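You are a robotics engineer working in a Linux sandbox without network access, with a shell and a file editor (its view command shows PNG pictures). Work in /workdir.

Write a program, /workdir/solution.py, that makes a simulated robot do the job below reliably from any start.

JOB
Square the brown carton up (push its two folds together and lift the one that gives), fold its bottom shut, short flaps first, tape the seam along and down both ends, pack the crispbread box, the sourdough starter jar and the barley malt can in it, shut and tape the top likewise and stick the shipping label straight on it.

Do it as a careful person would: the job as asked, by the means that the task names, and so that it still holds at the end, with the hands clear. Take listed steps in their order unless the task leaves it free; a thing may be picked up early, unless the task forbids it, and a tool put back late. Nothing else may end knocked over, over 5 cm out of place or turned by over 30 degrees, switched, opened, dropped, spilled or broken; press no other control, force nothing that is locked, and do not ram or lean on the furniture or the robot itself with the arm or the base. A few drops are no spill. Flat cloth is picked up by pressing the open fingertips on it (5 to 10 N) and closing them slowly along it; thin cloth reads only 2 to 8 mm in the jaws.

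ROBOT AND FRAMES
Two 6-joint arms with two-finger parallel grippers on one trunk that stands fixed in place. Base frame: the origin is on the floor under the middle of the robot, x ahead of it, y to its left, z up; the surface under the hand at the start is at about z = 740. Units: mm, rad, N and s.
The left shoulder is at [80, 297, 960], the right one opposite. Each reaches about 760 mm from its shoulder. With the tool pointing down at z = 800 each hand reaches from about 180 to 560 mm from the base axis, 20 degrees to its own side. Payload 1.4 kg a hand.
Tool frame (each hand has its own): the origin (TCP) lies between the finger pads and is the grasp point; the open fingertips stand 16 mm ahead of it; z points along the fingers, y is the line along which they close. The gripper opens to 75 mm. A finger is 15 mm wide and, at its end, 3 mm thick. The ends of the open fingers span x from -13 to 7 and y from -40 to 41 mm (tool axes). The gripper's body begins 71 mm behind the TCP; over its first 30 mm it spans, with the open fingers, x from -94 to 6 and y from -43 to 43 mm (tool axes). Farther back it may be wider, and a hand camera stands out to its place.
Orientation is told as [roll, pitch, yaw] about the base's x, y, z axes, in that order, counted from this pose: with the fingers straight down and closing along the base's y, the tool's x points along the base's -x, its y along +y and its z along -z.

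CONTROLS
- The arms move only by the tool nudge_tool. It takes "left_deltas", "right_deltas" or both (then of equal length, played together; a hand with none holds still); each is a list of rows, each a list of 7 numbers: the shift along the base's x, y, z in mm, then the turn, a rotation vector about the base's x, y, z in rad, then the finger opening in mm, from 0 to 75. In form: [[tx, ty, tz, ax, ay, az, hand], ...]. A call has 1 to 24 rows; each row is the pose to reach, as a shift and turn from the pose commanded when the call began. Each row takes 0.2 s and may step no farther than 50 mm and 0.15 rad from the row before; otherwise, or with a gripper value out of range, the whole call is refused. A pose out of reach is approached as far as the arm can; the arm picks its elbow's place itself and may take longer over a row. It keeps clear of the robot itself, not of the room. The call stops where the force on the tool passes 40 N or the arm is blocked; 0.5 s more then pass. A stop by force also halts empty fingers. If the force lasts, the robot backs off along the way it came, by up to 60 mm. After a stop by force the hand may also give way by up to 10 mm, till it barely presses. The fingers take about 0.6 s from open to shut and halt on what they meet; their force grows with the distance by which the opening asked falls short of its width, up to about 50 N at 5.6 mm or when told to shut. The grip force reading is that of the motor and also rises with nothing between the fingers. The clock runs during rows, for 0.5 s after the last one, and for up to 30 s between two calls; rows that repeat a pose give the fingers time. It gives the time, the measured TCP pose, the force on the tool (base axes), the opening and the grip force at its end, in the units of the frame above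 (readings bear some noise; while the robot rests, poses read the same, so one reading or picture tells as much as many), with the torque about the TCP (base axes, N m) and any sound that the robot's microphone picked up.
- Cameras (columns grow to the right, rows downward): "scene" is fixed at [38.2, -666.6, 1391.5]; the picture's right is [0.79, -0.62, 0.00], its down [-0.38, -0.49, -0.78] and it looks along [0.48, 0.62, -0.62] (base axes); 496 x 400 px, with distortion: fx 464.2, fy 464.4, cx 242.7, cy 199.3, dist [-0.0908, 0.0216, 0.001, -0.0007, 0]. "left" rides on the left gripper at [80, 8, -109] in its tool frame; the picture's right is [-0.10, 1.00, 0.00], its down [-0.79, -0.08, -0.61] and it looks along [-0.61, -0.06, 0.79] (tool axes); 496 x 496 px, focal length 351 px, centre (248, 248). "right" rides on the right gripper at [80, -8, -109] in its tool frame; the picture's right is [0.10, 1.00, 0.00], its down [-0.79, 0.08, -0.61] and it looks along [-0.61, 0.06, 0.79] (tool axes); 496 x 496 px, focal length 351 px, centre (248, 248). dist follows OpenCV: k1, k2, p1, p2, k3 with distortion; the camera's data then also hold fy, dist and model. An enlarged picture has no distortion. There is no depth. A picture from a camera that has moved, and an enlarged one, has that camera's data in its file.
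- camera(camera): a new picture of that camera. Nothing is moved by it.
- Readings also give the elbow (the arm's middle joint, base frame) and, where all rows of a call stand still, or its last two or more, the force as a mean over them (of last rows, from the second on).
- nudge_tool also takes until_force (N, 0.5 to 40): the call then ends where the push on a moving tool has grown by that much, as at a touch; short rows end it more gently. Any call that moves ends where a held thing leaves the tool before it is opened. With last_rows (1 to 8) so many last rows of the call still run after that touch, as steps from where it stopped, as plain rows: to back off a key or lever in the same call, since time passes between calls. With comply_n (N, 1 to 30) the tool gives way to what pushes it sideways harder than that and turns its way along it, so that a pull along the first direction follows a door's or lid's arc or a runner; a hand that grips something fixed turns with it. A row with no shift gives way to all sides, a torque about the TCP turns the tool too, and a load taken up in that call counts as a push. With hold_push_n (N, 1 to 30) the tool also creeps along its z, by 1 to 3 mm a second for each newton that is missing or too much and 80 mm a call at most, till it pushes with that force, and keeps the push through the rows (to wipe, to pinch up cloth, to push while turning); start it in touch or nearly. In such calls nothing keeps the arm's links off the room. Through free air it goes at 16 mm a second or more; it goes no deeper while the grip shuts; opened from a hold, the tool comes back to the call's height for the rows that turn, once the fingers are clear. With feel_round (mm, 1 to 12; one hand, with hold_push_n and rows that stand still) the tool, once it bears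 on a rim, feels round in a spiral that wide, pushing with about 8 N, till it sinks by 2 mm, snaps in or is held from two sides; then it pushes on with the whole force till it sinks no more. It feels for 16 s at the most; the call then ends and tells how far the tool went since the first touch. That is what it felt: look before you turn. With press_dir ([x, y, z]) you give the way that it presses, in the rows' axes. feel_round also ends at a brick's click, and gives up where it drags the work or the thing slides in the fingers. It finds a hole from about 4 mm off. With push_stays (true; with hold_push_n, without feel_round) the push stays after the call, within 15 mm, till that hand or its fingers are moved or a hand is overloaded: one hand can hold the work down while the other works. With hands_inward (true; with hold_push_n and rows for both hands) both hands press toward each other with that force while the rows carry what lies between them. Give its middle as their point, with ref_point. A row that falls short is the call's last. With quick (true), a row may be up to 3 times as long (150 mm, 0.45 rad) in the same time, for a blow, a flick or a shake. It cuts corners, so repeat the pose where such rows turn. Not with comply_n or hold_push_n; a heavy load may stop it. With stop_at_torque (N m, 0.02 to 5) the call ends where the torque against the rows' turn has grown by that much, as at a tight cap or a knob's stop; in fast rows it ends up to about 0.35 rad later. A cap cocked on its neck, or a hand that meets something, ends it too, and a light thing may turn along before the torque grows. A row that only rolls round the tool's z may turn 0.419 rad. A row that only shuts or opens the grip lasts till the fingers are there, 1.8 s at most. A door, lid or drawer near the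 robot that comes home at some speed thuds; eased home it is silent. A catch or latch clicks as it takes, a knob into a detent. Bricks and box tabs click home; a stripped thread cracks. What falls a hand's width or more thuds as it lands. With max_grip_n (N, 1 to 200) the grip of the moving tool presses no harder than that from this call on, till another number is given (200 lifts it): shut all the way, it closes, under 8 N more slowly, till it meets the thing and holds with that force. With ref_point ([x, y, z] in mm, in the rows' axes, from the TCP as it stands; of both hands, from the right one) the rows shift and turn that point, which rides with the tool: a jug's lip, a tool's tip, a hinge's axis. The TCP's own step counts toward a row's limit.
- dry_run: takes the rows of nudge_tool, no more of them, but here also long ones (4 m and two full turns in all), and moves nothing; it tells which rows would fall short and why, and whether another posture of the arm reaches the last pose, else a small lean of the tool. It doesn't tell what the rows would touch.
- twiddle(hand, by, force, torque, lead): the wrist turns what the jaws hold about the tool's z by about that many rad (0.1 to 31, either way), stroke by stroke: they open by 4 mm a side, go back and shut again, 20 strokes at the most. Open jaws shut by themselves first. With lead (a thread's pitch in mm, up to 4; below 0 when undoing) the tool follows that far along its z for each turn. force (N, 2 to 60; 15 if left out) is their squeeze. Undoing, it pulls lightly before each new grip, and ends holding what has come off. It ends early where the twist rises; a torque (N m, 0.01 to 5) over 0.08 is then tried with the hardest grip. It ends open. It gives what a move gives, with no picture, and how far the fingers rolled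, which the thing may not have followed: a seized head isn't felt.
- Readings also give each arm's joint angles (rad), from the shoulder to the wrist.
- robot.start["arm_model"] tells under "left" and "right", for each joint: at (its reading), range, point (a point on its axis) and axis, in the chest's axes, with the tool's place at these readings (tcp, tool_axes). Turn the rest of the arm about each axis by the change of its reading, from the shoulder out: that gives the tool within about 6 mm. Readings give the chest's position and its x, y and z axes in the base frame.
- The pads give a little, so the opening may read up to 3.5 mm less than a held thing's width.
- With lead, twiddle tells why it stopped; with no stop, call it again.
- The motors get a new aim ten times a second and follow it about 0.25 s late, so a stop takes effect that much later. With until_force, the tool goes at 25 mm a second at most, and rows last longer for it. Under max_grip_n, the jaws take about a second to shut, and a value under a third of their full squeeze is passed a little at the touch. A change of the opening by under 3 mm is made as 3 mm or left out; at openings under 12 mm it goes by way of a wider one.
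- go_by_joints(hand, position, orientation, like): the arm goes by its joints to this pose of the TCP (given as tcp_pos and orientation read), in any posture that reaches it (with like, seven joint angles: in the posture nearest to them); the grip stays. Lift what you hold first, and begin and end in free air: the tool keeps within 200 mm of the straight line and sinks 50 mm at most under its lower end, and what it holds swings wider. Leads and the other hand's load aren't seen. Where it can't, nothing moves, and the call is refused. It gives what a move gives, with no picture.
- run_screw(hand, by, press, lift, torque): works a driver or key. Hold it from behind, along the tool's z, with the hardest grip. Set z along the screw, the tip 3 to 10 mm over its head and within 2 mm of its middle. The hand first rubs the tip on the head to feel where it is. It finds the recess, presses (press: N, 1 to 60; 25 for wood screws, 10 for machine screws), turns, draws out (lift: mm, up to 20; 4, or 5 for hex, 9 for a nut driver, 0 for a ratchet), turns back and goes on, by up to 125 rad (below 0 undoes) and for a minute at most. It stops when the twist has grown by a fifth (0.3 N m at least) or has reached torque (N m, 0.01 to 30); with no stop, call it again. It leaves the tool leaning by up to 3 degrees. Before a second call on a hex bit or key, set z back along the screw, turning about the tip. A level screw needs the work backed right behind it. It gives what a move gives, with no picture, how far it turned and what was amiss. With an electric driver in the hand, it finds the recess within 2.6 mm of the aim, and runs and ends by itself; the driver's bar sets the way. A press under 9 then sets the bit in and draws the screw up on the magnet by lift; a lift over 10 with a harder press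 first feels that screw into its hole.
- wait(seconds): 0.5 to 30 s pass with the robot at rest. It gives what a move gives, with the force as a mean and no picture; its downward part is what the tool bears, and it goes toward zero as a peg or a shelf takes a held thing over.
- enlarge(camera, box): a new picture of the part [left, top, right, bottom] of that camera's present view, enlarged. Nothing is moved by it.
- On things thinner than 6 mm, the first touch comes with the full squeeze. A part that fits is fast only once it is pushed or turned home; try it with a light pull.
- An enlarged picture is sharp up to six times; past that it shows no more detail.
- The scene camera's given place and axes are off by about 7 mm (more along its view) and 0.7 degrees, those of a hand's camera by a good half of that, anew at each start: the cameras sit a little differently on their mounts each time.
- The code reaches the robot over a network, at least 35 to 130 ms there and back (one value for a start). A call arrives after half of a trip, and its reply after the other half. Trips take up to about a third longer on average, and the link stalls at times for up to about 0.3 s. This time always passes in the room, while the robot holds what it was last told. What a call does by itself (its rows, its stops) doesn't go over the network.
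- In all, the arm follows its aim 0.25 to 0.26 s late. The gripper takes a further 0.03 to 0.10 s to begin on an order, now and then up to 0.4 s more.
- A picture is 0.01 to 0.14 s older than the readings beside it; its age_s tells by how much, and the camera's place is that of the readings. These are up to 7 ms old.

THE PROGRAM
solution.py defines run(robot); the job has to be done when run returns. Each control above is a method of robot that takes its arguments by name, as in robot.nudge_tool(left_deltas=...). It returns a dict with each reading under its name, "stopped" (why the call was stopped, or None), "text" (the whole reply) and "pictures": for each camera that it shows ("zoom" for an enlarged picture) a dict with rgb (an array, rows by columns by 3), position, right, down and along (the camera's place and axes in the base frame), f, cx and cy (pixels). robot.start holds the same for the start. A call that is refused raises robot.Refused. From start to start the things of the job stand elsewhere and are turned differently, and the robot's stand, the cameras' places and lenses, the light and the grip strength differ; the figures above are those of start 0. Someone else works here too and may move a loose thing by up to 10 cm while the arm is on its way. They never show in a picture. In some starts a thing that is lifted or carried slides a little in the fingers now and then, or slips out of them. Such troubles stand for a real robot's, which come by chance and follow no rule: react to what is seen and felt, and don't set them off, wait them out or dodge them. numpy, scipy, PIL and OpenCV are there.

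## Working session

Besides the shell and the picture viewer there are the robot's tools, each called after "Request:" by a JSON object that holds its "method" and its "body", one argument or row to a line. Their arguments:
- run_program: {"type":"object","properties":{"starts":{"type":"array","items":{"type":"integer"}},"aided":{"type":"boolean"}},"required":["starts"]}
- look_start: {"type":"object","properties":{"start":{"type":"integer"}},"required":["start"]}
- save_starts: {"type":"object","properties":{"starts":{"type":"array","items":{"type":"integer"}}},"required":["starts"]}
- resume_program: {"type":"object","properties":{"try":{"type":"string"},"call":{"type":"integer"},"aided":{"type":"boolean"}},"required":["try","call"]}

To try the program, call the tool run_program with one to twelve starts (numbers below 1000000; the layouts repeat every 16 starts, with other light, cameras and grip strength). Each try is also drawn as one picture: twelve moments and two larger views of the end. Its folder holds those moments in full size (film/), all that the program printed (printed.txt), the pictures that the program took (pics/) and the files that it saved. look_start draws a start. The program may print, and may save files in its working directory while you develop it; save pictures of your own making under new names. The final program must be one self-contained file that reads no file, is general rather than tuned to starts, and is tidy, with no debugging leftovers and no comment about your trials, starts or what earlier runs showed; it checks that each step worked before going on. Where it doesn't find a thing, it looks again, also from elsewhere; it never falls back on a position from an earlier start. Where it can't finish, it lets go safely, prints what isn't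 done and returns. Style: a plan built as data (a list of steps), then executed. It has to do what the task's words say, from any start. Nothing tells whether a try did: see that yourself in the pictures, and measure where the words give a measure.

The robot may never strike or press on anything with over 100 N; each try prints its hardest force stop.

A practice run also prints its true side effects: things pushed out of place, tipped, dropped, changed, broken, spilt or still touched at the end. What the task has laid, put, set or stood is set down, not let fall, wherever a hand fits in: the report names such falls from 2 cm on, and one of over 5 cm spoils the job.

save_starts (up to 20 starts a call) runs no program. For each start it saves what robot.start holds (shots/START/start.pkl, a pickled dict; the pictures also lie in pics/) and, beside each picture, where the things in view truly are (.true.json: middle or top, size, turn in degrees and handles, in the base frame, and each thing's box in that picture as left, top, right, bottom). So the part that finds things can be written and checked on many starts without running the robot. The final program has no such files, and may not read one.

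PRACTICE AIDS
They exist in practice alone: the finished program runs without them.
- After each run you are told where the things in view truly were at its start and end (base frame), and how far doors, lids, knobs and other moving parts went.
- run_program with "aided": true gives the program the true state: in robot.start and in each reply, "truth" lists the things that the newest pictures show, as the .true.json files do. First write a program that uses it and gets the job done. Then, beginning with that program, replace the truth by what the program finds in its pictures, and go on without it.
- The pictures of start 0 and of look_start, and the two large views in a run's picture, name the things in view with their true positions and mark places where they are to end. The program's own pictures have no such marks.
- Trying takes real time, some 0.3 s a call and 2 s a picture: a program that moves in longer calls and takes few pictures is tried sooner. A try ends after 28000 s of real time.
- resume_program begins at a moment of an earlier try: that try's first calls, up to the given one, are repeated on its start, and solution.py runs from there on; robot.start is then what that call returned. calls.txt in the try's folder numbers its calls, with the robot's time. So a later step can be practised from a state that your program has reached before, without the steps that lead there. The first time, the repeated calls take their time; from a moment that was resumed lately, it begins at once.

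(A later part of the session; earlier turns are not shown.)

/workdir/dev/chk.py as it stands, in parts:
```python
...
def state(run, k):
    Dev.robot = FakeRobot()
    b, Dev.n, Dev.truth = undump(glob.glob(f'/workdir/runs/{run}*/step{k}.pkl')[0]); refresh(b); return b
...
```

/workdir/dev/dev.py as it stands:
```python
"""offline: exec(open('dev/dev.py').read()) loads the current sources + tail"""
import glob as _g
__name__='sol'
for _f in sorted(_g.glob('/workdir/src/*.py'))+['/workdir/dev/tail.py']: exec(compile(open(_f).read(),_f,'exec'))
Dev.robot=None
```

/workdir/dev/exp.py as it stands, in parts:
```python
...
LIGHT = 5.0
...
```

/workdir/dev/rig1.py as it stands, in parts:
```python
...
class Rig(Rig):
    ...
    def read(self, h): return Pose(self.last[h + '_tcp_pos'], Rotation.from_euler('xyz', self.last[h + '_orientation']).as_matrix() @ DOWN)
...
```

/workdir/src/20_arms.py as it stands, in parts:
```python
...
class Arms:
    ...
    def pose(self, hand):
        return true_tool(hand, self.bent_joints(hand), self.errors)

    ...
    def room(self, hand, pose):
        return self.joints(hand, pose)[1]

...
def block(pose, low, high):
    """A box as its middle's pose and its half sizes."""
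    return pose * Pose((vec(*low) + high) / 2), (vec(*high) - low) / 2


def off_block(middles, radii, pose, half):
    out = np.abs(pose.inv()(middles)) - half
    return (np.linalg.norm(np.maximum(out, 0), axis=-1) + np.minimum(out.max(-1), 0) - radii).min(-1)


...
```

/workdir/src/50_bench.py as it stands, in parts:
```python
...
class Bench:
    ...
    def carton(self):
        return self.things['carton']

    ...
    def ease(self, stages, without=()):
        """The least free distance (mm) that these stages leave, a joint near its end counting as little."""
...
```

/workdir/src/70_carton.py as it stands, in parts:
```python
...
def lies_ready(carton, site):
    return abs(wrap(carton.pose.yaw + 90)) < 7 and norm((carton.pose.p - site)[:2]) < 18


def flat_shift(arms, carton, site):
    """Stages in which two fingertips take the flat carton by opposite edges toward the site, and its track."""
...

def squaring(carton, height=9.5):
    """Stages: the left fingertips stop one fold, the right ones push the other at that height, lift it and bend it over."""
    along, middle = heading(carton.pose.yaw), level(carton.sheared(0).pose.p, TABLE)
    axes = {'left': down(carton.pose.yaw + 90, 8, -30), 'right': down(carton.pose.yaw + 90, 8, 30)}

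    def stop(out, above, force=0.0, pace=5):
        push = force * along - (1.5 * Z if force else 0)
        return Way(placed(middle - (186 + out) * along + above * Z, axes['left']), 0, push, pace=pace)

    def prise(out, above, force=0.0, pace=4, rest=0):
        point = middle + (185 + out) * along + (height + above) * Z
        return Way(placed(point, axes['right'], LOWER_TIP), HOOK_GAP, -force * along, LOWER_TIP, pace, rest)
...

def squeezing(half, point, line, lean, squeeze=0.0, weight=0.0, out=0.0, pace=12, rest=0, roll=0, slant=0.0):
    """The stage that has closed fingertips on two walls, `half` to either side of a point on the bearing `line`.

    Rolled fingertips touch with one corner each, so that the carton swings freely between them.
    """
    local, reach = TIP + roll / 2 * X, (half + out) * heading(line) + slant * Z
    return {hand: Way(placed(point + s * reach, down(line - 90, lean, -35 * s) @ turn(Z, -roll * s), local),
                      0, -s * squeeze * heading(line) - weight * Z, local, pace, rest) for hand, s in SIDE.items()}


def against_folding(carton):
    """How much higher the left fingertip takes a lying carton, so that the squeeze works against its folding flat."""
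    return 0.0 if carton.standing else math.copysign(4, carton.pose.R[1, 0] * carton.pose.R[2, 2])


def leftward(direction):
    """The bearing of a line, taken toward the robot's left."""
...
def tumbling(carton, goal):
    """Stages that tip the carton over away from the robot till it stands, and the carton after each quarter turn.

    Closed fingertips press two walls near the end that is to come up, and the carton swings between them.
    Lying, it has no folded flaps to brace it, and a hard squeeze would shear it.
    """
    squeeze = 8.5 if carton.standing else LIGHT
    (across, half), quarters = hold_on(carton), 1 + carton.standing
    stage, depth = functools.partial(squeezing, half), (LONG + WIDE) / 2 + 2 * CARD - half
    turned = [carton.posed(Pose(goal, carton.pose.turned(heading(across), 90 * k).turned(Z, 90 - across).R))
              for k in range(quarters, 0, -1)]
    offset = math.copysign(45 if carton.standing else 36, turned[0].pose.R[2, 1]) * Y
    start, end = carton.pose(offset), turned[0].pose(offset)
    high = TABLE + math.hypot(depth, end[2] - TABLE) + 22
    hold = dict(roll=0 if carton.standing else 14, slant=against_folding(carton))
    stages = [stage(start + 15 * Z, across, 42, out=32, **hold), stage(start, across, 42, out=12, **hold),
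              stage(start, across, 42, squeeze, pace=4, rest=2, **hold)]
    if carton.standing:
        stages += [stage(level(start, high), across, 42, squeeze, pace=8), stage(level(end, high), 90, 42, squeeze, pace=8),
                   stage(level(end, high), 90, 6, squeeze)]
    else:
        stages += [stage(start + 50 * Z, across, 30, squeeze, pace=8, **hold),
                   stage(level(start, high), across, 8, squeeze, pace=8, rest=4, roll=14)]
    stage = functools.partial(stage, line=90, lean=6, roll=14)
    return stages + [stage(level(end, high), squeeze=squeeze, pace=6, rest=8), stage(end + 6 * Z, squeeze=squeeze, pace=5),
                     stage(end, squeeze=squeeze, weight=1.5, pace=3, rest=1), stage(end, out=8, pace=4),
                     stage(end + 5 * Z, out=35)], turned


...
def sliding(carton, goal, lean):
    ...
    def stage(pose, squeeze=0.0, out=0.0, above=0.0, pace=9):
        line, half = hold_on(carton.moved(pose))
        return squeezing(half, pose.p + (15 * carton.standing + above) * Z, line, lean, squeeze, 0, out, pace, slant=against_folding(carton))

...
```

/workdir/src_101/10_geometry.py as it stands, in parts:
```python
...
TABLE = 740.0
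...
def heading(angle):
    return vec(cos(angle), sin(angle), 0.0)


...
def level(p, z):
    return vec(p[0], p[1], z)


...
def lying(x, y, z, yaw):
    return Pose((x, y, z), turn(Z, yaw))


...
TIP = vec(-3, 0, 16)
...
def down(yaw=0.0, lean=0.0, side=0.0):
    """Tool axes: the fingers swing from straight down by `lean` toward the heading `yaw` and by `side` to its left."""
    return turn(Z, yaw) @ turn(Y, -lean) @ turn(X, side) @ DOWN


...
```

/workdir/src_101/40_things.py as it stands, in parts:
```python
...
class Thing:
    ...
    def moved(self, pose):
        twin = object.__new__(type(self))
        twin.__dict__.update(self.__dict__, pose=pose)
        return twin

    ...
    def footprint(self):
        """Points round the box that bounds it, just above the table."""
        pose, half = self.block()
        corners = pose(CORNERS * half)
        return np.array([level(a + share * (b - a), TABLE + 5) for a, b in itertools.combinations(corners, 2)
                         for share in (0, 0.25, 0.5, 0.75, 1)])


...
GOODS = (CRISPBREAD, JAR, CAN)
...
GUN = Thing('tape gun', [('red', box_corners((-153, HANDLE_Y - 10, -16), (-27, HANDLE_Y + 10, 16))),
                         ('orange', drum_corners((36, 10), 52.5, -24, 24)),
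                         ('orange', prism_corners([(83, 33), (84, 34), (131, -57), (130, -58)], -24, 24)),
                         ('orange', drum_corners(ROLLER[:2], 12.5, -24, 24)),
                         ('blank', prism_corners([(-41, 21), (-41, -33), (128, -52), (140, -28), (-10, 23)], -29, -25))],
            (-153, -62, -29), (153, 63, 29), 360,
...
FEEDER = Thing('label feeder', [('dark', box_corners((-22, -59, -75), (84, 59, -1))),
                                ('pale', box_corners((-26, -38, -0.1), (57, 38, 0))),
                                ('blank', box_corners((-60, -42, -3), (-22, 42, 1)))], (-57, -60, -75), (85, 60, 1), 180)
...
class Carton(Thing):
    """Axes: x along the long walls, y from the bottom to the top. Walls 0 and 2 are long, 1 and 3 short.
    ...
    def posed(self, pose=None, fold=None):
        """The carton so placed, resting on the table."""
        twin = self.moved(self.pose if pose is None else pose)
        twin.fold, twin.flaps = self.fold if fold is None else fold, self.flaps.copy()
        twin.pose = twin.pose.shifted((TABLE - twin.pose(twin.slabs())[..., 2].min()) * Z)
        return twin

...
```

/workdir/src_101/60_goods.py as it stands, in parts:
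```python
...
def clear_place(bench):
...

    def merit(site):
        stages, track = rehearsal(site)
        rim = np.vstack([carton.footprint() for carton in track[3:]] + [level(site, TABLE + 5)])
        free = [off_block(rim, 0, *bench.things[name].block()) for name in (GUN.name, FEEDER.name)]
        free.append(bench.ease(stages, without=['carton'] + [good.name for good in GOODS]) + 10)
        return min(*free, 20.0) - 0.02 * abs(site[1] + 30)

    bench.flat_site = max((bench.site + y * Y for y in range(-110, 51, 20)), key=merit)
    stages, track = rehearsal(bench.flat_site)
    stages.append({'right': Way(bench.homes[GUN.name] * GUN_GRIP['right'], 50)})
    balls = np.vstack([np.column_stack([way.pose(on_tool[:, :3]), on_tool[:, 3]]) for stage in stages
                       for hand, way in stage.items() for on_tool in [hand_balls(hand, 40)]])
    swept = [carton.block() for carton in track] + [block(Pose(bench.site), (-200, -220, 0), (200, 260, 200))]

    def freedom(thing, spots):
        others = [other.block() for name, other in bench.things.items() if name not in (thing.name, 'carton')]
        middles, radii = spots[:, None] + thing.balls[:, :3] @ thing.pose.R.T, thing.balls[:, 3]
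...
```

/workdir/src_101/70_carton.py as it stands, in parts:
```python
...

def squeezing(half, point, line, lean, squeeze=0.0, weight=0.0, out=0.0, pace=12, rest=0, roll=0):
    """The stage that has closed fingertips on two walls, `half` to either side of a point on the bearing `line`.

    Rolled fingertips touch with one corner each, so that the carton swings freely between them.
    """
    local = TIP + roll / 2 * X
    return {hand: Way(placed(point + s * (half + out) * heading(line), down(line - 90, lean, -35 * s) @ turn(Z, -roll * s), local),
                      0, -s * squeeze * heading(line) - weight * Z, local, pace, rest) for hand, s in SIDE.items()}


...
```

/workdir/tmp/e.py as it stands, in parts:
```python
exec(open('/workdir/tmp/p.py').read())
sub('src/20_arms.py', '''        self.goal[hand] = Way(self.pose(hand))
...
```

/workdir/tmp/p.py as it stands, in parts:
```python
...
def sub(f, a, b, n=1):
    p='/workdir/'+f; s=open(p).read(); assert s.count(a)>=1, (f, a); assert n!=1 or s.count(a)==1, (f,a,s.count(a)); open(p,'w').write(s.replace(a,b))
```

```bash
cd /workdir; cat src/50_bench.py; cat dev/dry.py; cat src/90_plan.py
```

```text
# ---------------------------------------------------------------- the work bench

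LOOKOUT = {hand: Pose((330, 290 * SIDE[hand], 1035), down(-3 * SIDE[hand], 20)) for hand in HANDS}
# Postures (x, y, z, yaw, lean, side, as for the left hand) from which the cameras show the arms' errors.
POSTURES = ((400, 150, 1020, -25, 16, 0), (430, 140, 900, -85, 5, 0), (440, 170, 930, 20, 5, -40),
            (330, 110, 880, -35, 35, 0), (470, 150, 900, -110, -5, 25))


def mirrored(x, y, z, yaw, lean, side):
    return {hand: Pose((x, y * s, z), down(yaw * s, lean, side * s)) for hand, s in SIDE.items()}


def best_fit(fits):
    return max(filter(None, fits), key=lambda fit: fit.match, default=None)


class Bench:
    """What is known of the table and the things on it, with the means to look at them and to get about."""

    def __init__(self, robot):
        self.arms, self.things = Arms(robot), {}
        self.eyes = Eyes(self.arms, self.things)
        self.edge = self.ends = self.site = self.flat_site = None
        self.held, self.homes, self.lost, self.packed = {}, {}, {}, set()
        self.sights, self.landings = [], []

    @property
    def carton(self):
        return self.things['carton']

    @property
    def free(self):
        return [hand for hand in HANDS if hand not in self.held]

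    def put(self, thing):
        self.things[thing.name] = thing
        return thing

    def hold(self, hand, thing, pose):
        """The hand has the thing at about that pose in tool axes, centred and squared by the jaws."""
        self.things.pop(thing.name, None)
        if not thing.round_one:
            across = pose.R[:, 1] * np.sign(pose.R[1, 1])
            pose = Pose(R=from_rotvec(np.cross(across, Y))) * pose
        pose = pose.shifted(-pose(thing.grip_y * Y)[1] * Y)
        middle = pose(20 * X if thing.name == GUN.name else 0 * X)
        if hand not in self.held:
            self.arms.goal[hand] = Way(self.arms.aim(hand), None, -thing.weight * Z, middle)
        self.held[hand] = thing.moved(pose)
        self.arms.load[hand] = Load(thing.weight, middle, np.column_stack([pose(thing.balls[:, :3]), thing.balls[:, 3]]))

    def release(self, hand, pose=None):
        thing, way, load = self.held.pop(hand), self.arms.goal[hand], self.arms.load[hand]
        self.arms.goal[hand] = Way(way.pose, None, way.force + load.weight * Z, load.middle)
        self.arms.load[hand] = Load()
        if pose is not None:
            self.put(thing.moved(pose))

    def grips(self, hand, thing):
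        return abs(self.arms.opening(hand) + 1.5 - thing.width) < 7

    def check_grip(self, hand):
        if not self.grips(hand, self.held[hand]):
            raise Trouble(f'the {self.held[hand].name} has left the fingers')

    def look_in_hand(self, hand, cameras):
        """Measures how the held thing lies between the jaws."""
        self.check_grip(hand)
        thing, tool = self.held[hand], self.arms.pose(hand)
        views = self.views(thing.between(tool), cameras)
        found = None
        for angle in (0, -10, 10):
            guess = thing.moved(Pose(R=turn(Y, angle)) * thing.pose).between(tool)
            other = self.eyes.fit(guess, views, (16, 12, 8, 5, 3, 2), learn=False)
            if other and other.match > (found.match + 0.12 if found else 0):
                found = other
        if found:
            self.hold(hand, thing, tool.inv() * found.pose)
        return self.held[hand]

    def lift(self, hand, height):
        """Takes up the weight, and then raises the hand briskly: a loaded arm that creeps would count as blocked."""
        pose = self.arms.aim(hand)
        for rise in (1, height):
            self.arms.run({hand: Way(pose.shifted(rise * Z), pace=height / 3)})

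    def blocks(self, without=()):
        """The table, what stands beside and behind it, and the things on it."""
        if self.ends is None:
            room = (((150, -900, 0), (1200, 900, 830)), ((0, 450, 0), (1200, 900, 2000)),
                    ((0, -900, 0), (1200, -450, 920)), ((620, -900, 0), (1200, 900, 1200)))
            return [block(Pose(), *corners) for corners in room]
        right, left = self.ends
        room = (((self.edge - 10, -900, 0), (1200, 900, TABLE - 10)), ((0, left + 110, 0), (1200, 1200, 2000)),
                ((0, -1200, 0), (1200, right - 100, 910)))
        leaflet = block(Pose((max(630, self.edge + 370), 0, TABLE), turn(Y, 26)), (0, -270, -100), (300, 380, 320))
        return [block(Pose(), *corners) for corners in room] + [leaflet] + \
            [part for name, thing in self.things.items() if name not in without for part in thing.blocks()]

    def ease(self, stages, without=()):
        """The least free distance (mm) that these stages leave, a joint near its end counting as little."""
        router, in_joints, in_room = Router(self.arms, self.blocks(without)), 60.0, 60.0
        for stage in stages:
            joints = {hand: joints_for(hand, way.pose)[0] for hand, way in stage.items()}
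            for hand, q in joints.items():
                room, idle = self.arms.room(hand, stage[hand].pose), OTHER[hand]
                others = [joints.get(idle)]
                if idle in self.held and idle not in stage:
                    others = [joints_for(idle, pose)[0] for pose in (self.arms.aim(idle), self.arms.sent[idle])]
                in_joints = min(in_joints, 150 * room - 5)
                if room > 0:
                    in_room = min(in_room, *[router.clearance(hand, q, other, stage[hand].gap) for other in others])
        return float(min(in_joints, in_room, in_joints + in_room - 15))

    def go(self, targets, pace=45.0):
        """Brings hands through free air to their targets, each a pose or a Way. Fingers shut first and open last."""
        arms = self.arms
        arms.regain()
        ways = {hand: target if isinstance(target, Way) else Way(target) for hand, target in targets.items()}
        for idle in set(HANDS) - set(ways) - set(self.held):
            joints = {hand: joints_for(hand, ways.get(hand, arms.goal[hand]).pose)[0] for hand in HANDS}
            if not arms.goal[idle].force.any() and Router(arms, []).between(joints) < 22:
                ways[idle] = Way(HOME[idle])
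        arms.trim.update({hand: np.zeros(6) for hand in ways})
        shutting = {hand: Way(arms.aim(hand), way.gap, rest=2) for hand, way in ways.items()
                    if way.gap is not None and way.gap < arms.gap[hand] - 3}
        if shutting:
            arms.run(shutting)
        stages = Router(arms, self.blocks()).stages({hand: way.pose for hand, way in ways.items()}, pace)
        arms.run(*stages, {hand: Way(way.pose, way.gap, rest=1) for hand, way in ways.items()})

    def watching(self, hands, point, distance):
        """A free stage in which the hands' cameras have a point well in view."""
        def choices(hand):
            for rise, swing in itertools.product((50, 40, 62), (20, 0, 40, -20, -40)):
                yaw = bearing(point - FOOT[hand]) - swing * SIDE[hand]
                R = down(yaw, 70 - rise)
                eye = point + distance * (sin(rise) * Z - cos(rise) * heading(yaw))
                yield Way(Pose(eye - R @ vec(80, 0, -109), R), 75)

        best = [sorted(choices(hand), key=lambda way: -min(30.0, self.ease([{hand: way}])))[:6] for hand in hands]
        return max((dict(zip(hands, ways)) for ways in itertools.product(*best)),
                   key=lambda stage: min(30.0, self.ease([stage])))

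    def views(self, thing, hands):
        views = [self.eyes.hand_view(hand) for hand in hands]
        return views + [self.eyes.scene_view(thing.pose.p, 150 + thing.girth / 2.5)]

    def patches(self, thing, views):
        taken = [other.block() for name, other in self.things.items() if name != thing.name]
        return self.eyes.patches(thing, views, taken + [block(Pose(), (0, -900, 0), (self.edge + 10, 900, 1000))])

    def find(self, thing, views):
        """The thing wherever on the table these views show it, or None."""
        quarters = np.array_split(np.arange(0, thing.period or 1, 7.5) - thing.period / 2, thing.period // 90 or 1)
        best = None
        for patch in self.patches(thing, views):
            guesses = [self.eyes.search(patch, views[:7], min(100.0, thing.girth / 7), turns, 9) for turns in quarters]
            best = best_fit([best] + [self.eyes.fit(guess, views, (20, 14, 10, 7, 5, 3, 2), learn=False) for guess in guesses])
            if best and best.match > 0.65:
                break
        return best

    def locate(self, thing, views):
        """The thing where it was expected or near there, or None."""
        found = self.eyes.fit(thing, views, learn=False)
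        if found is None or found.match < 0.65:
            turns = np.arange(-40, 41, 8) if thing.period else [0]
            other = self.eyes.fit(self.eyes.search(thing, views, 126, turns, 9), views, learn=False)
            if other and (found is None or other.match > found.match + 0.05):
                found = other
        return found

    def measure(self, thing, views, rivals=None):
        """Locates a thing and learns from it. Where it fits poorly, its rivals are tried too."""
        found = self.locate(thing, views)
        if rivals and (found is None or found.match < 0.85):
            other = best_fit(self.locate(rival, views) for rival in rivals(found or thing))
            if other and (found is None or other.match > found.match + 0.05):
                found = other
        return found and self.eyes.fit(found, views, (3, 2))

    def overviews(self):
        """Views of the whole table, from one place after another."""
        for poses in (LOOKOUT, mirrored(*POSTURES[0]), HOME):
            self.go({hand: Way(poses[hand], 75) for hand in self.free})
            yield [self.eyes.hand_view(hand) for hand in self.free] + [self.eyes.scene_view(vec(480, 0, TABLE), 1100)]

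    def look(self, thing, hands=HANDS, rivals=None):
        """Measures a thing from where the hands are; if that fails, they look from elsewhere and come back."""
        stations = {hand: self.arms.goal[hand] for hand in self.free}
        for went, views in enumerate(itertools.chain([self.views(thing, hands)], self.overviews())):
            found = self.measure(thing, views, rivals) or self.find(thing, views)
            if found:
                self.sights = views
                self.put(found)
                if went and found.pose.gap_to(thing.pose)[0] < 15:
                    self.go(stations)
                return found
        raise Trouble(f'the {thing.name} is not to be seen')

    def inspect(self, expected=None):
        """The free hands stand back and measure the carton, in whatever state it is."""
        carton = self.put(expected or self.carton)
        self.go(self.watching(self.free, carton.pose.p, 330))
        return self.look(carton, self.free, lambda found: found.rivals() + self.landings)

    def retrieve(self, name):
        """Looks for a thing that has slipped from the fingers, however it has come to lie."""
        for views in self.overviews():
            found = best_fit(self.find(resting, views) for resting in RESTINGS[name])
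            if found:
                return self.put(found)
        return None


def calibrate(bench, views):
    """Finds the flat carton, and from it the errors of the arms and cameras."""
    arms, eyes, reaches = bench.arms, bench.eyes, (35, 25, 18, 12, 8, 5, 3, 2, 2)
    slots = np.array([(-35, side * y, 4.5) for side in (1, -1) for y in range(60, 120, 5)])
    for guess in list(eyes.patches(Carton().posed(), views[:5], [])):
        arms.errors, arms.doubt = first_errors()
        carton = eyes.fit(eyes.search(guess, views[2:5], 96, np.arange(0, 180, 6), 12), views, reaches)
        if carton and carton.match > 0.65:
            poses = [carton.pose.turned(Z, angle) for angle in (0, 180)]
            carton = carton.posed(min(poses, key=lambda pose: np.nanmean(eyes.shade(views, pose(slots), 'light'))))
            arms.errors, arms.doubt = first_errors()
            return eyes.fit(carton, views, reaches) or carton
    raise Trouble('the flat carton is not to be seen')


def survey(bench):
    """Finds everything on the table, and the errors of the arms and cameras."""
    eyes, views = bench.eyes, []
    bench.things.clear()
    bench.ends = None
    for poses in (LOOKOUT, HOME, *[mirrored(*posture) for posture in POSTURES]):
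        bench.go({hand: Way(pose, 75) for hand, pose in poses.items()})
        views += [eyes.hand_view(hand) for hand in HANDS]
        if poses is HOME:
            views.append(eyes.scene_view(vec(480, 0, TABLE), 1100))
    bench.go(HOME)
    bench.put(calibrate(bench, views))
    lines = np.array([[(x, y, TABLE) for y in range(-400, 400, 10)] for x in range(170, 420, 5)])
    light = np.array([eyes.shade([view], lines, 'light') for view in views])
    steps = np.nanmean(np.abs(light[:, 2:] - light[:, :-2]).clip(0, 0.1), (0, 2))
    bench.edge = float(lines[1 + np.nanargmax(steps), 0, 0])
    for thing in (GUN, FEEDER, *GOODS):
        found = bench.find(thing, views)
        for patch in list(bench.patches(thing, views))[:2]:
            if found is None:
                hand = 'left' if patch.pose.p[1] > 0 else 'right'
                bench.go(bench.watching([hand], patch.pose.p, 300))
                found = bench.find(thing, bench.views(patch, [hand]) + views)
        if found is None:
            raise Trouble(f'the {thing.name} is not to be seen')
        views.append(eyes.scene_view(found.pose.p, 150 + thing.girth / 4))
        bench.put(eyes.fit(found, views, (5, 3, 2)) or found)
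    sides = np.concatenate([thing.footprint()[:, 1] for thing in bench.things.values()])
    bench.ends = sides.min(), sides.max()
    bench.site = vec(max(450.0, bench.edge + 95), 0, TABLE)
    bench.homes[GUN.name] = bench.things[GUN.name].pose
"""dry.py LAYOUT [-v]: the whole plan against an ideal robot, without vision"""
import sys, json, glob, os
exec(open('/workdir/dev/dev.py').read())
S = int(sys.argv[1]); start = pickle.load(open(f'/workdir/shots/{S}/start.pkl', 'rb'))
class Robot:
    class Refused(Exception): pass
    def __init__(s):
        s.start = start; s.r = dict(start); s.t = 0; s.pics = 0
        s.c = {h: Pose(start[h + '_tcp_pos'], Rotation.from_euler('xyz', start[h + '_orientation']).as_matrix() @ DOWN) for h in SIDE}
    def out(s, text=''):
        for h in SIDE:
            P = s.c[h]; s.r[h + '_tcp_pos'] = list(P.p); s.r[h + '_orientation'] = list(Rotation.from_matrix(P.R @ DOWN).as_euler('xyz'))
        s.r['clock'] = round(s.t, 1)
        return {**s.r, 'stopped': None, 'text': text, 'pictures': {**start['pictures'], 'zoom': start['pictures']['scene']}}
    def nudge_tool(s, **k):
        for h in SIDE:
            rows = k.get(h + '_deltas')
            if rows:
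                assert len(rows) <= 24; c = s.c[h]; prev = c
                for r in rows:
                    P = Pose(c.p + r[:3], from_rotvec(r[3:6]) @ c.R); d = prev.gap_to(P); assert d[0] <= 50 and d[1] <= 0.15 and 0 <= r[6] <= 75, (d, r); prev = P
                s.c[h] = P; s.r[h + '_finger_gap'] = r[6]; n = len(rows)
        s.t += 0.2 * n + 0.6; Dev.arms.heard += 'rip '; return s.out()
    def enlarge(s, **k): s.pics += 1; return s.out()
    camera = enlarge
Dev.mock = True; Dev.sheets = False
Arms.pose = lambda self, hand: self.goal[hand].pose
def _m(self, thing, views, rivals=None):
    t = thing.moved(thing.pose); t.match = 0.9
    if rivals: rivals(t)
    return t
Bench.measure = _m; Bench.grips = lambda *a: True; Bench.look_in_hand = lambda self, hand, cameras: (self.views(self.held[hand], cameras), self.held[hand])[1]
PINCHED = 1.0; Arms.opening = lambda self, hand: max(0.3, self.gap[hand])
truth = {}
for f in glob.glob(f'/workdir/shots/{S}/pics/*.true.json'):
    d = json.load(open(f)); d = d['things'] if isinstance(d, dict) else d
    for t in d:
        if 'centre' in t: truth[t['name']] = t
def fake_survey(b):
    for poses in (LOOKOUT, HOME, *[mirrored(*p) for p in POSTURES], HOME): b.go({h: Way(p, 75) for h, p in poses.items()})
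    if len(sys.argv) > 2: b.arms.errors[[6, 24]] = float(sys.argv[2])
    src = sorted(glob.glob(f'/workdir/runs/*_start{S}/step1.pkl') + glob.glob(f'/workdir/runs/*_start{S + 16}/step1.pkl'))
    if src:
        keep = Dev.n; o = undump(src[-1])[0]; refresh(o); b.things, b.edge, b.ends, b.site, b.homes = o.things, o.edge, o.ends, o.site, o.homes
        c = b.things['carton']; b.things['carton'] = Carton().posed(c.pose, c.fold)
    else:
        for g in GOODS: b.put(g.moved(lying(*truth[g.name]['centre'], truth[g.name]['yaw'])))
        l = truth['shipping label']; b.put(FEEDER.moved(lying(*l['centre'], l['yaw'] + 90)))
        g = truth.get('red tape gun') or print('Error: no gun') or dict(centre=(640, -380, 769), yaw=0); b.put(GUN.moved(lying(*g['centre'][:2], 769, g['yaw'])))
        x, y, yaw = FLATS[S]; b.put(Carton().posed(lying(x, y, 746, yaw)))
        feet = np.vstack([t.footprint() for t in b.things.values()]); b.ends = feet[:, 1].min(), feet[:, 1].max(); b.edge = float(np.clip(feet[:, 0].min() - 25, 210, 355))
        b.site = vec(450, 0, TABLE); b.homes[GUN.name] = b.things[GUN.name].pose
FLATS = {0:(515,76,-87), 1:(429,75,-115), 2:(470,-18,-100), 3:(464,-20,-77), 4:(445,0,-90), 5:(419,16,-85), 6:(488,-128,-72), 7:(469,-65,-75), 8:(457,34,-50), 9:(495,0,-90), 10:(571,171,6), 11:(536,94,-26), 12:(451,-31,-157), 13:(407,51,-76), 14:(528,-110,-20), 15:(489,104,-83)}
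os.makedirs(f'/workdir/tmp/mock{S}', exist_ok=True); os.chdir(f'/workdir/tmp/mock{S}'); so = sys.stdout; r = Robot(); t0 = time.process_time()
try: dev_plan(r, plan=[Step('survey', fake_survey)] + PLAN[1:])
finally:
    sys.stdout = so; print('dry', S, 'calls', Dev.n, 'pictures', r.pics, 'sim s', round(r.t), 'cpu', round(time.process_time() - t0))
    print(''.join(l[:200].rstrip() + '\n' for l in open('log.txt') if re.search('least|TROUBLE [0-9]|Error|FAILED|File|line', l) or '-v' in sys.argv and l.startswith('==')), end='')


# ---------------------------------------------------------------- the plan

# A step that fails is tried again, beginning `back` steps before it.
Step = collections.namedtuple('Step', 'name action arguments back', defaults=({}, 0))
TRIES = 4


def taping(end):
    return [Step(f'fetch the tape gun for the {end}', fetch_gun),
            Step(f'tape the {end}', tape, back=1),
            Step(f'put the tape gun back after the {end}', put_gun_back),
            Step(f'check the tape on the {end}', check_tape, back=3)]


def clear_hands(bench):
    bench.go(HOME)


PLAN = [
    Step('find the things', survey),
    Step('clear a place for the carton', clear_place),
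    Step('lay the carton ready', lay_ready),
    Step('square the carton up', square_up, back=1),
    Step('stand the carton bottom up', tumble, dict(end_up=BOTTOM), back=1),
    Step('fold the short bottom flaps', fold_short_flaps),
    Step('fold the long bottom flaps', fold_long_flaps),
    *taping('bottom'),
    Step('stand the carton upright', tumble, dict(end_up=TOP)),
    Step('pack the jar', pack, dict(good=JAR, hand='right', lean=42, entry=(69, 5, 0), place=(72, 15), cornered=True)),
    Step('pack the can', pack, dict(good=CAN, hand='right', lean=37, entry=(69, -24, 0), place=(56, -20))),
    Step('pack the crispbread', pack, dict(good=CRISPBREAD, hand='left', lean=16, shift=-33, entry=(-18, 0, -90), place=(-4, 0))),
    Step('fold the top flaps', fold_top_flaps),
    *taping('top'),
    Step('lay the label on the carton', lay_label),
    Step('press the label down', press_label, back=1),
    Step('clear the hands', clear_hands),
]


def recover(bench):
    """After a mishap: frees the hands, and finds out where the carton is and what has slipped from the fingers."""
    arms = bench.arms
    for hand, thing in list(bench.held.items()):
        if thing.weight and not bench.grips(hand, thing):
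            bench.release(hand)
            bench.lost[thing.name] = arms.tip(hand)
    arms.ease_off()
    for hand, thing in list(bench.held.items()):
        if thing.name in [good.name for good in GOODS]:
            carry_to(bench, hand, bench.homes[thing.name])
    if bench.ends is not None:
        bench.inspect()
    for name, place in list(bench.lost.items()):
        if name != GUN.name and is_in_carton(bench, RESTINGS[name][0], place):
            bench.packed.add(name)
        elif not bench.retrieve(name):
            raise Trouble(f'the {name} is not to be seen')
        del bench.lost[name]


def carry_out(bench, plan, mishaps):
    """Works through the plan, and gives the steps that are not done."""
    number, failures, upset = 0, collections.Counter(), False
    while number < len(plan):
        step = plan[number]
        try:
            if upset:
                recover(bench)
            upset = False
            step.action(bench, **step.arguments)
            number += 1
        except mishaps as mishap:
            print(f'Could not {step.name}: {mishap}.')
            failures[number] += 1
            if failures[number] == TRIES:
                break
            number, upset = number - step.back * (not upset), True
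    return plan[number:]


def run(robot):
    bench, mishaps = Bench(robot), (Trouble, robot.Refused, ValueError)
    left = carry_out(bench, PLAN, mishaps)
    if left:
        can_tidy = GUN.name in bench.homes and LABEL.name not in [thing.name for thing in bench.held.values()]
        for action in (recover, *[put_gun_back] * can_tidy, clear_hands):
            with contextlib.suppress(*mishaps):
                action(bench)
        print('Not done:', '; '.join(step.name for step in left))
    else:
        print('The carton is packed, taped and labelled.')
```

```bash
cd /workdir; cat > tmp/e1.py <<'EOF'
exec(open('/workdir/tmp/p.py').read())
f='src/70_carton.py'
sub(f, "squeeze = 8.5 if carton.standing else LIGHT", "squeeze = 8.5 if carton.standing else 5.0")
sub(f, ", roll=0, slant=0.0):", ", roll=0):")
sub(f, "(half + out) * heading(line) + slant * Z", "(half + out) * heading(line)")
sub(f, '''def against_folding(carton):
    """How much higher the left fingertip takes a lying carton, so that the squeeze works against its folding flat."""
    return 0.0 if carton.standing else math.copysign(4, carton.pose.R[1, 0] * carton.pose.R[2, 2])


''', '')
sub(f, "hold = dict(roll=0 if carton.standing else 14, slant=against_folding(carton))", "hold = dict(roll=0 if carton.standing else 14)")
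sub(f, ", pace, slant=against_folding(carton))", ", pace)")
sub(f, "def squaring(carton, height=9.5):", "def squaring(carton, stance, height=9.5):")
sub(f, "down(carton.pose.yaw + 90, 8, -30), 'right'", "down(carton.pose.yaw + 90 + stance[0], *stance[1:]), 'right'")
EOF
python3 tmp/e1.py; cat tmp/p.py; cat dev/chk.py | head -40; grep -n "def down" -A8 src/10_geometry.py; grep -n "def hand_balls" -A22 src/20_arms.py; grep -n "FEEDER" src/40_things.py
```

```text
import re
def sub(f, a, b, n=1):
    p='/workdir/'+f; s=open(p).read(); assert s.count(a)>=1, (f, a); assert n!=1 or s.count(a)==1, (f,a,s.count(a)); open(p,'w').write(s.replace(a,b))
"""offline helpers: fake bench and stage checks"""
exec(open('/workdir/dev/dev.py').read())
class FakeRobot:
    start = pickle.load(open('/workdir/shots/4/start.pkl', 'rb'))
def fake(edge=300):
    b = Bench(FakeRobot()); b.edge = edge; b.ends = (-450, 450); b.site = vec(450, 0, TABLE); return b
def upside(psi, x=450, y=0, flaps=None):
    c = Carton().posed(Pose((x, y, 866), turn(Z, psi) @ np.column_stack([X, -Z, Y])), 90)
    if flaps is not None: c.flaps[BOTTOM] = flaps
    return c
def upright(psi, x=450, y=0, flaps=None):
    c = Carton(); c.flaps[BOTTOM] = 90
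    if flaps is not None: c.flaps[TOP] = flaps
    return c.posed(Pose((x, y, 794), turn(Z, psi) @ np.column_stack([X, Z, -Y])), 90)
def parts(b, hand, way, carton=None, other=None):
    q, room = joints_for(hand, way.pose); gap = way.gap if way.gap is not None else b.arms.gap[hand]
    on = b.arms.on_tool(hand, gap); m, r = arm_balls(hand, q, on); n = len(on)
    keep = np.ones(len(r), bool); keep[[0, 1, 6, 7]] = False
    c = min(off_block(m[keep], r[keep], *k) for k in carton.blocks()) if carton else 99
    room_b = min(off_block(m, r, *k) for k in b.blocks(['carton']))
    body = min(min(off_block(m[:n], r[:n], *k) for k in BODY), off_balls(m[:n], r[:n], m[n:n + 7], r[n:n + 7]))
    arm = 99 if other is None else off_balls(m, r, *arm_balls(OTHER[hand], joints_for(OTHER[hand], other.pose)[0], b.arms.on_tool(OTHER[hand], other.gap or 0)))
    return room, c, room_b, body, arm, q
def check(b, stages, cartons=None):
    last = {}
    for i, s in enumerate(stages):
        last.update(s); c = cartons[i] if isinstance(cartons, list) else cartons; out = []
        for h, w in s.items():
            p = parts(b, h, w, c, last.get(OTHER[h])); out.append('%s %s room %.2f box %.0f env %.0f body %.0f arm %.0f' % (h[0], w.pose(TIP).round().astype(int), *p[:5]))
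        print(i, ' | '.join(out))
def scores(b, hand, poses, carton, gap=0, blocks=None):
    """vectorised: room, box, env, body for many poses"""
    qr = [joints_for(hand, p) for p in poses]; q = np.array([a for a, _ in qr]); room = np.array([r for _, r in qr])
    on = b.arms.on_tool(hand, gap); m, r = arm_balls(hand, q, on); n = len(on)
    keep = np.ones(len(r), bool); keep[[0, 6]] = False
    box = np.min([off_block(m[:, keep], r[keep], *k) for k in carton.blocks()], 0) if carton else 99 + 0 * room
    env = np.min([off_block(m, r, *k) for k in b.blocks(['carton'])], 0)
    body = np.minimum(np.min([off_block(m[:, :n], r[:n], *k) for k in BODY], 0), off_balls(m[:, :n], r[:n], m[:, n:n + 7], r[n:n + 7]))
    return np.column_stack([room, box, env, body])
def best_axes(b, hand, stations, grid, gap=0, local=TIP, top=5, wb=3.0):
212:def down(yaw=0.0, lean=0.0, side=0.0):
213-    """Tool axes: the fingers swing from straight down by `lean` toward the heading `yaw` and by `side` to its left."""
214-    return turn(Z, yaw) @ turn(Y, -lean) @ turn(X, side) @ DOWN
215-
216-
217-def tool_axes(along, back):
218-    """Tool axes with z along the fingers and x (the camera's side) as near to `back` as can be."""
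219-    z = unit(along)
220-    x = unit(back - z * np.dot(back, z))
87:FEEDER = Thing('label feeder', [('dark', box_corners((-22, -59, -75), (84, 59, -1))),
```

```bash
cd /workdir; sed -n 60,100p src/40_things.py; grep -n "hand_balls" -A16 src/10_geometry.py | head -50; cat > tmp/t4.py <<'EOF'
exec(open('/workdir/dev/chk.py').read())
bench = b = state('102_start45', 1)
print(b.edge, b.site, {n: (t.pose.p.round(), round(t.pose.yaw)) for n, t in b.things.items()})
W = ['carton'] + [good.name for good in GOODS]
for y in (-10, 10, 30, 50):
  for dx in (0, -25, -50):
    site = bench.site + y * Y + dx * X
    c = bench.carton.moved(lying(*level(site, bench.carton.pose.p[2]), -90))
    out = []
    for st in ((0, 8, -30), (0, 20, -30), (0, 30, -30), (0, 8, -15), (0, 20, -15), (0, 8, 0), (0,20,0), (-30, 8, -30), (30, 8, -30)):
        s2 = squaring(c, st)
        out.append('%.0f' % bench.ease([{'left': s['left']} for s in s2 if 'left' in s], W))
    print(y, dx, out, 'right %.0f' % bench.ease([{'right': s['right']} for s in s2 if 'right' in s], W))
EOF
python3 tmp/t4.py
```

```text
JAR = Thing('sourdough starter jar', [('green', drum_corners((0, 0), 27, 24, 36))],
            (-27, -27, -36), (27, 27, 36), 0, [(0, 0, z, 29) for z in (-12, 14)], 1.5)
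CAN = Thing('barley malt can', [('red', drum_corners((0, 0), 26, -33, 33)), ('blank', drum_corners((0, 0), 28, 33, 41))],
            (-26, -26, -35), (26, 26, 35), 0, [(0, 0, z, 28) for z in (-12, 14)], 1.5)
CRISPBREAD, FLAT_CRISPBREAD = (
    Thing('crispbread box', [('blue', box_corners(-half, half))], -half, half, 180,
          [(x, (half[1] - 24) * side, (half[2] - 21) * side, 28) for x in (-33, 0, 33) for side in (-1, 1)], 1.0)
    for half in (vec(55, 24, 33), vec(55, 33, 24)))
GOODS = (CRISPBREAD, JAR, CAN)

# The tape gun's axes: x toward its nose, y toward its blade, z up as it lies.
HANDLE_Y, ROLLER = -18.3, vec(140, -49, 0)
GUN = Thing('tape gun', [('red', box_corners((-153, HANDLE_Y - 10, -16), (-27, HANDLE_Y + 10, 16))),
                         ('orange', drum_corners((36, 10), 52.5, -24, 24)),
                         ('orange', prism_corners([(83, 33), (84, 34), (131, -57), (130, -58)], -24, 24)),
                         ('orange', drum_corners(ROLLER[:2], 12.5, -24, 24)),
                         ('blank', prism_corners([(-41, 21), (-41, -33), (128, -52), (140, -28), (-10, 23)], -29, -25))],
            (-153, -62, -29), (153, 63, 29), 360,
            [(x, HANDLE_Y, 0, 19) for x in range(-137, -20, 28)] + [(36, 10, 0, 57), (95, -25, 0, 30), (132, -40, 0, 27)],
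            4.4, (HANDLE_Y, 20.0), FULL_GRIP)

# How a thing may lie after it has slipped from the fingers.
RESTINGS = {GUN.name: [GUN], JAR.name: [JAR, JAR.toppled()], CAN.name: [CAN, CAN.toppled()],
            CRISPBREAD.name: [CRISPBREAD, FLAT_CRISPBREAD, CRISPBREAD.toppled()]}

# The feeder's x points from the label's free end, which is toward the robot, to its far end; the label's middle is its origin.
FEEDER = Thing('label feeder', [('dark', box_corners((-22, -59, -75), (84, 59, -1))),
                                ('pale', box_corners((-26, -38, -0.1), (57, 38, 0))),
                                ('blank', box_corners((-60, -42, -3), (-22, 42, 1)))], (-57, -60, -75), (85, 60, 1), 180)

LONG, WIDE, CARD, FLAP = 220.0, 150.0, 3.5, 75.0
LONG_WALL, SHORT_WALL = 50.7, 47.0
BOTTOM, TOP = 0, 1
LONG_WALLS, SHORT_WALLS = [0, 2], [1, 3]
# Where flaps come to rest: when they have been folded down, and when they have been pressed right back.
SPRUNG, CREASED = 52.0, 92.0


class Carton(Thing):
    """Axes: x along the long walls, y from the bottom to the top. Walls 0 and 2 are long, 1 and 3 short.
229:def hand_balls(hand, gap):
230-    """Balls (x, y, z, radius in tool axes) that cover the fingers, the gripper and its camera."""
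231-    s = SIDE[hand]
232-    finger = ((-3, 12, 5, 0), (-8, -5, 10, -1), (-12, -25, 15, -2), (-6, -56, 14, 7), (-42, -52, 18, 2), (-68, -62, 12, 9))
233-    balls = [(x, k * (gap / 2 + out), z, r) for k in (1, -1) for x, z, r, out in finger]
234-    balls += [(x, y, -87, 19) for x in (-77, -44, -11) for y in (-26, 0, 26)]
235-    balls += [(-44, 0, z, 33) for z in (-120, -145, -166)]
236-    return np.array(balls + [(85, 8 * s, -120, 19), (55, 6 * s, -130, 9), (25, 3 * s, -138, 9)], float)
237-
238-
239-def arm_balls(hand, q, on_tool):
240-    """Middles and radii of balls that cover the arm and what rides on its tool."""
241-    places, axes, tcp, tool = arm_chain(hand, q)
242-    middles = [tcp[..., None, :] + on_tool[:, :3] @ np.swapaxes(tool, -1, -2)]
243-    radii = [on_tool[:, 3]]
244-    for first, shares, radius in ((1, np.linspace(0.3, 1, 5), 48), (2, np.linspace(0.14, 1, 7), 42), (3, vec(0.5), 40)):
245-        start, end = places[..., first, None, :], places[..., first + 1, None, :]
205.0 [450.   0. 740.] {'carton': (array([407.,  51., 746.]), -76), 'tape gun': (array([ 598., -300.,  769.]), -8), 'label feeder': (array([488., 364., 815.]), -29), 'crispbread box': (array([329., 316., 773.]), -22), 'sourdough starter jar': (array([ 301., -288.,  776.]), 0), 'barley malt can': (array([ 341., -202.,  775.]), 0)}
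-10 0 ['8', '10', '10', '11', '11', '11', '11', '-9', '10'] right -15
-10 -25 ['10', '10', '10', '11', '11', '11', '11', '3', '10'] right -4
-10 -50 ['10', '10', '10', '11', '11', '11', '11', '10', '10'] right 8
10 0 ['-5', '10', '10', '11', '11', '11', '11', '-21', '-2'] right -7
10 -25 ['4', '10', '10', '11', '11', '11', '11', '-2', '7'] right -4
10 -50 ['10', '10', '10', '11', '11', '11', '11', '7', '10'] right 10
30 0 ['-9', '0', '2', '11', '11', '11', '11', '-39', '-7'] right 3
30 -25 ['-7', '7', '10', '11', '11', '11', '11', '-16', '-6'] right 2
30 -50 ['0', '10', '10', '11', '11', '11', '11', '-2', '3'] right 11
50 0 ['-13', '-9', '-6', '4', '11', '11', '11', '-54', '-15'] right 18
50 -25 ['-12', '-4', '2', '10', '11', '11', '11', '-36', '-7'] right 18
50 -50 ['-7', '5', '10', '11', '11', '11', '11', '-17', '-7'] right 18
```

```bash
cd /workdir; cat > tmp/e1.py <<'EOF'
exec(open('/workdir/tmp/p.py').read())
f='src/70_carton.py'
sub(f, "def squaring(carton, stance, height=9.5):", "def squaring(carton, height=9.5):")
sub(f, "down(carton.pose.yaw + 90 + stance[0], *stance[1:]), 'right'", "down(carton.pose.yaw + 90, 8, -30), 'right'")
f='src/60_goods.py'
sub(f, "return min(*free, 20.0) - 0.02 * abs(site[1] + 30)", "return min(*free, 20.0) - 0.02 * abs(site[1] + 30) - 0.06 * abs(site[0] - bench.site[0])")
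sub(f, "    bench.flat_site = max((bench.site + y * Y for y in range(-110, 51, 20)), key=merit)\n",
"""    bench.flat_site = max((bench.site + (x, y, 0) for x in (0, -25, -50) for y in range(-110, 51, 20)
                           if x == 0 or bench.site[0] + x >= bench.edge + 120), key=merit)
""")
EOF
python3 tmp/e1.py; ls -d runs/*/step1.pkl | sed 's/.*_start//; s/\/.*//' | sort -n | uniq | tr '\n' ' '
cat > tmp/t4.py <<'EOF'
exec(open('/workdir/dev/chk.py').read())
import glob, os, re
W = ['carton'] + [good.name for good in GOODS]
best = {}
for f in sorted(glob.glob('/workdir/runs/*/step1.pkl')):
    r = f.split('/')[-2]; best[int(r.split('start')[1]) % 16] = r
for L in sorted(best):
    try: bench = state(best[L], 1)
    except Exception as e: print(L, best[L], 'ERR', e); continue
    c = bench.things['carton']; bench.things['carton'] = Carton().posed(c.pose, c.fold)
    def rehearsal(site):
        stages, carton, track = [], bench.carton, [bench.carton]
        while not lies_ready(carton, site):
            moves, cartons = flat_shift(bench.arms, carton, site)
            stages, carton, track = stages + moves, cartons[-1], track + cartons
        return stages + squaring(carton), track
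    def merit(site):
        stages, track = rehearsal(site)
        rim = np.vstack([carton.footprint() for carton in track[3:]] + [level(site, TABLE + 5)])
        free = [off_block(rim, 0, *bench.things[name].block()) for name in (GUN.name, FEEDER.name)]
        free.append(bench.ease(stages, without=W) + 10)
        return min(*free, 20.0) - 0.02 * abs(site[1] + 30) - 0.06 * abs(site[0] - bench.site[0]), np.round(free), len(track) // 7
    t0 = time.process_time()
    rows = [(merit(bench.site + (x, y, 0)), x, y) for x in (0, -25, -50) for y in range(-110, 51, 20) if x == 0 or bench.site[0] + x >= bench.edge + 120]
    a = max(rows, key=lambda r: r[0][0]); o = max([r for r in rows if r[1] == 0], key=lambda r: r[0][0])
    print(L, best[L], 'edge', bench.edge, 'best %.1f' % a[0][0], a[0][1:], a[1:], '| x0 %.1f' % o[0][0], o[0][1:], o[1:], 'cpu %.1f' % (time.process_time() - t0), flush=True)
EOF
python3 tmp/t4.py
```

```text
0 1 2 3 4 5 6 10 16 17 23 26 27 28 30 43 44 45 0 101_start16 edge 255.0 best 18.5 (array([70., 89., 20.]), 1) (0, 30) | x0 18.5 (array([70., 89., 20.]), 1) (0, 30) cpu 2.1
1 101_start17 edge 255.0 best 14.3 (array([42., 96., 15.]), 1) (0, 30) | x0 14.3 (array([42., 96., 15.]), 1) (0, 30) cpu 2.1
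2 083_start2 edge 255.0 best 19.6 (array([115., 104.,  20.]), 1) (0, -50) | x0 19.6 (array([115., 104.,  20.]), 1) (0, -50) cpu 2.1
3 083_start3 edge 305.0 best 20.0 (array([159.,  88.,  20.]), 1) (0, -30) | x0 20.0 (array([159.,  88.,  20.]), 1) (0, -30) cpu 1.4
4 041_start4 edge 255.0 best 20.0 (array([ 59., 128.,  20.]), 1) (0, -30) | x0 20.0 (array([ 59., 128.,  20.]), 1) (0, -30) cpu 2.0
5 088_start5 edge 255.0 best 5.5 (array([44., 98.,  9.]), 1) (-25, 50) | x0 5.0 (array([ 24., 123.,   6.]), 1) (0, 30) cpu 1.9
6 088_start6 edge 350.0 best 19.2 (array([174.,  89.,  20.]), 1) (0, -70) | x0 19.2 (array([174.,  89.,  20.]), 1) (0, -70) cpu 0.4
7 102_start23 edge 305.0 best 17.9 (array([34., 22., 19.]), 1) (0, -70) | x0 17.9 (array([34., 22., 19.]), 1) (0, -70) cpu 0.9
10 090_start26 edge 355.0 best 5.3 (array([ 51., 149.,   5.]), 2) (0, -30) | x0 5.3 (array([ 51., 149.,   5.]), 2) (0, -30) cpu 0.7
11 102_start43 edge 305.0 best 19.2 (array([31., 98., 20.]), 2) (0, 10) | x0 19.2 (array([31., 98., 20.]), 2) (0, 10) cpu 1.4
12 102_start44 edge 255.0 best 20.0 (array([40., 76., 20.]), 2) (0, -30) | x0 20.0 (array([40., 76., 20.]), 2) (0, -30) cpu 2.0
13 102_start45 edge 205.0 best 16.2 (array([41., 69., 20.]), 1) (-50, 10) | x0 2.2 (array([38., 50.,  3.]), 1) (0, 10) cpu 1.3
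14 100_start30 edge 305.0 best 20.0 (array([55., 96., 20.]), 2) (0, -30) | x0 20.0 (array([55., 96., 20.]), 2) (0, -30) cpu 1.4
```

```bash
cd /workdir; cat > tmp/t5.py <<'EOF'
exec(open('/workdir/dev/chk.py').read())
W = ['carton'] + [good.name for good in GOODS]
for r, d in (('088_start5', (-25, 50, 0)), ('088_start5', (0, 30, 0)), ('090_start26', (0, -30, 0))):
    bench = state(r, 1)
    c = bench.things['carton']; bench.things['carton'] = Carton().posed(c.pose, c.fold)
    print(r, d, {n: (t.pose.p.round(), round(t.pose.yaw)) for n, t in bench.things.items()})
    site = bench.site + d
    stages, carton, track = [], bench.carton, [bench.carton]
    while not lies_ready(carton, site):
        moves, cartons = flat_shift(bench.arms, carton, site)
        stages, carton, track = stages + moves, cartons[-1], track + cartons
    n = len(stages); stages += squaring(carton)
    for i, s in enumerate(stages):
        e = bench.ease([s], W)
        if e < 5: print(i, n, '%.0f' % e, [(h, w.pose(TIP).round(), '%.0f' % bench.ease([{h: w}], W), '%.0f' % bench.ease([{h: w}], W + [GUN.name]), '%.2f' % bench.arms.room(h, w.pose)) for h, w in s.items()])
EOF
python3 tmp/t5.py
```

```text
088_start5 (-25, 50, 0) {'carton': (array([417.,  17., 746.]), -86), 'tape gun': (array([ 613., -266.,  769.]), -10), 'label feeder': (array([492., 414., 815.]), 23), 'crispbread box': (array([369., 317., 773.]), 81), 'sourdough starter jar': (array([ 368., -203.,  776.]), 0), 'barley malt can': (array([ 383., -300.,  775.]), 0)}
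2 12 -1 [('left', array([403., 216., 742.]), '11', '11', '1.04'), ('right', array([ 432., -182.,  742.]), '-1', '11', '1.09')]
3 12 0 [('left', array([403., 204., 742.]), '11', '11', '1.05'), ('right', array([ 431., -170.,  742.]), '0', '11', '1.10')]
4 12 1 [('left', array([407., 220., 742.]), '11', '11', '1.07'), ('right', array([ 435., -154.,  742.]), '1', '11', '1.09')]
14 12 4 [('left', array([425., 243., 747.]), '6', '6', '1.00'), ('right', array([ 424., -128.,  759.]), '4', '18', '1.05')]
15 12 5 [('left', array([425., 238., 742.]), '8', '8', '1.01'), ('right', array([ 424., -121.,  759.]), '5', '18', '1.05')]
088_start5 (0, 30, 0) {'carton': (array([417.,  17., 746.]), -86), 'tape gun': (array([ 613., -266.,  769.]), -10), 'label feeder': (array([492., 414., 815.]), 23), 'crispbread box': (array([369., 317., 773.]), 81), 'sourdough starter jar': (array([ 368., -203.,  776.]), 0), 'barley malt can': (array([ 383., -300.,  775.]), 0)}
2 12 -1 [('left', array([403., 216., 742.]), '11', '11', '1.04'), ('right', array([ 432., -182.,  742.]), '-1', '11', '1.09')]
3 12 0 [('left', array([403., 204., 742.]), '11', '11', '1.05'), ('right', array([ 431., -170.,  742.]), '0', '11', '1.10')]
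4 12 -3 [('left', array([420., 210., 742.]), '11', '11', '1.13'), ('right', array([ 447., -164.,  742.]), '-3', '11', '1.05')]
5 12 -4 [('left', array([436., 217., 742.]), '11', '11', '1.09'), ('right', array([ 464., -157.,  742.]), '-4', '11', '1.01')]
6 12 -2 [('left', array([440., 217., 742.]), '11', '11', '1.07'), ('right', array([ 460., -157.,  742.]), '-2', '11', '1.02')]
7 12 -2 [('left', array([443., 217., 742.]), '11', '11', '1.06'), ('right', array([ 457., -157.,  742.]), '-2', '11', '1.04')]
8 12 -2 [('left', array([447., 217., 742.]), '11', '11', '1.05'), ('right', array([ 453., -157.,  742.]), '-2', '11', '1.05')]
9 12 -2 [('left', array([450., 218., 742.]), '11', '11', '1.04'), ('right', array([ 450., -158.,  742.]), '-2', '11', '1.06')]
10 12 -1 [('left', array([450., 228., 744.]), '13', '13', '1.03'), ('right', array([ 450., -168.,  744.]), '-1', '13', '1.06')]
13 12 2 [('left', array([450., 224., 754.]), '22', '22', '1.00'), ('right', array([ 449., -152.,  769.]), '2', '28', '1.03')]
14 12 -4 [('left', array([450., 223., 747.]), '15', '15', '1.01'), ('right', array([ 449., -148.,  759.]), '-4', '18', '1.03')]
15 12 -4 [('left', array([450., 218., 742.]), '10', '10', '1.01'), ('right', array([ 449., -141.,  759.]), '-4', '18', '1.04')]
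16 12 -4 [('left', array([450., 216., 742.]), '10', '10', '1.01'), ('right', array([ 449., -138.,  759.]), '-4', '18', '1.04')]
17 12 -4 [('left', array([450., 216., 742.]), '10', '10', '1.01'), ('right', array([ 449., -138.,  759.]), '-4', '18', '1.04')]
090_start26 (0, -30, 0) {'carton': (array([571., 172., 746.]), 6), 'tape gun': (array([ 718., -325.,  769.]), 3), 'label feeder': (array([617., 386., 815.]), 1), 'crispbread box': (array([432., 346., 773.]), 109), 'sourdough starter jar': (array([ 495., -192.,  776.]), 0), 'barley malt can': (array([ 509., -284.,  775.]), 0)}
1 24 -2 [('left', array([519., 310., 754.]), '-2', '-2', '0.67'), ('right', array([548.,  27., 754.]), '23', '23', '0.31')]
2 24 -5 [('left', array([519., 308., 742.]), '-5', '-5', '0.68'), ('right', array([547.,  29., 742.]), '11', '11', '0.31')]
3 24 -3 [('left', array([520., 296., 742.]), '-3', '-3', '0.68'), ('right', array([546.,  41., 742.]), '11', '11', '0.33')]
```

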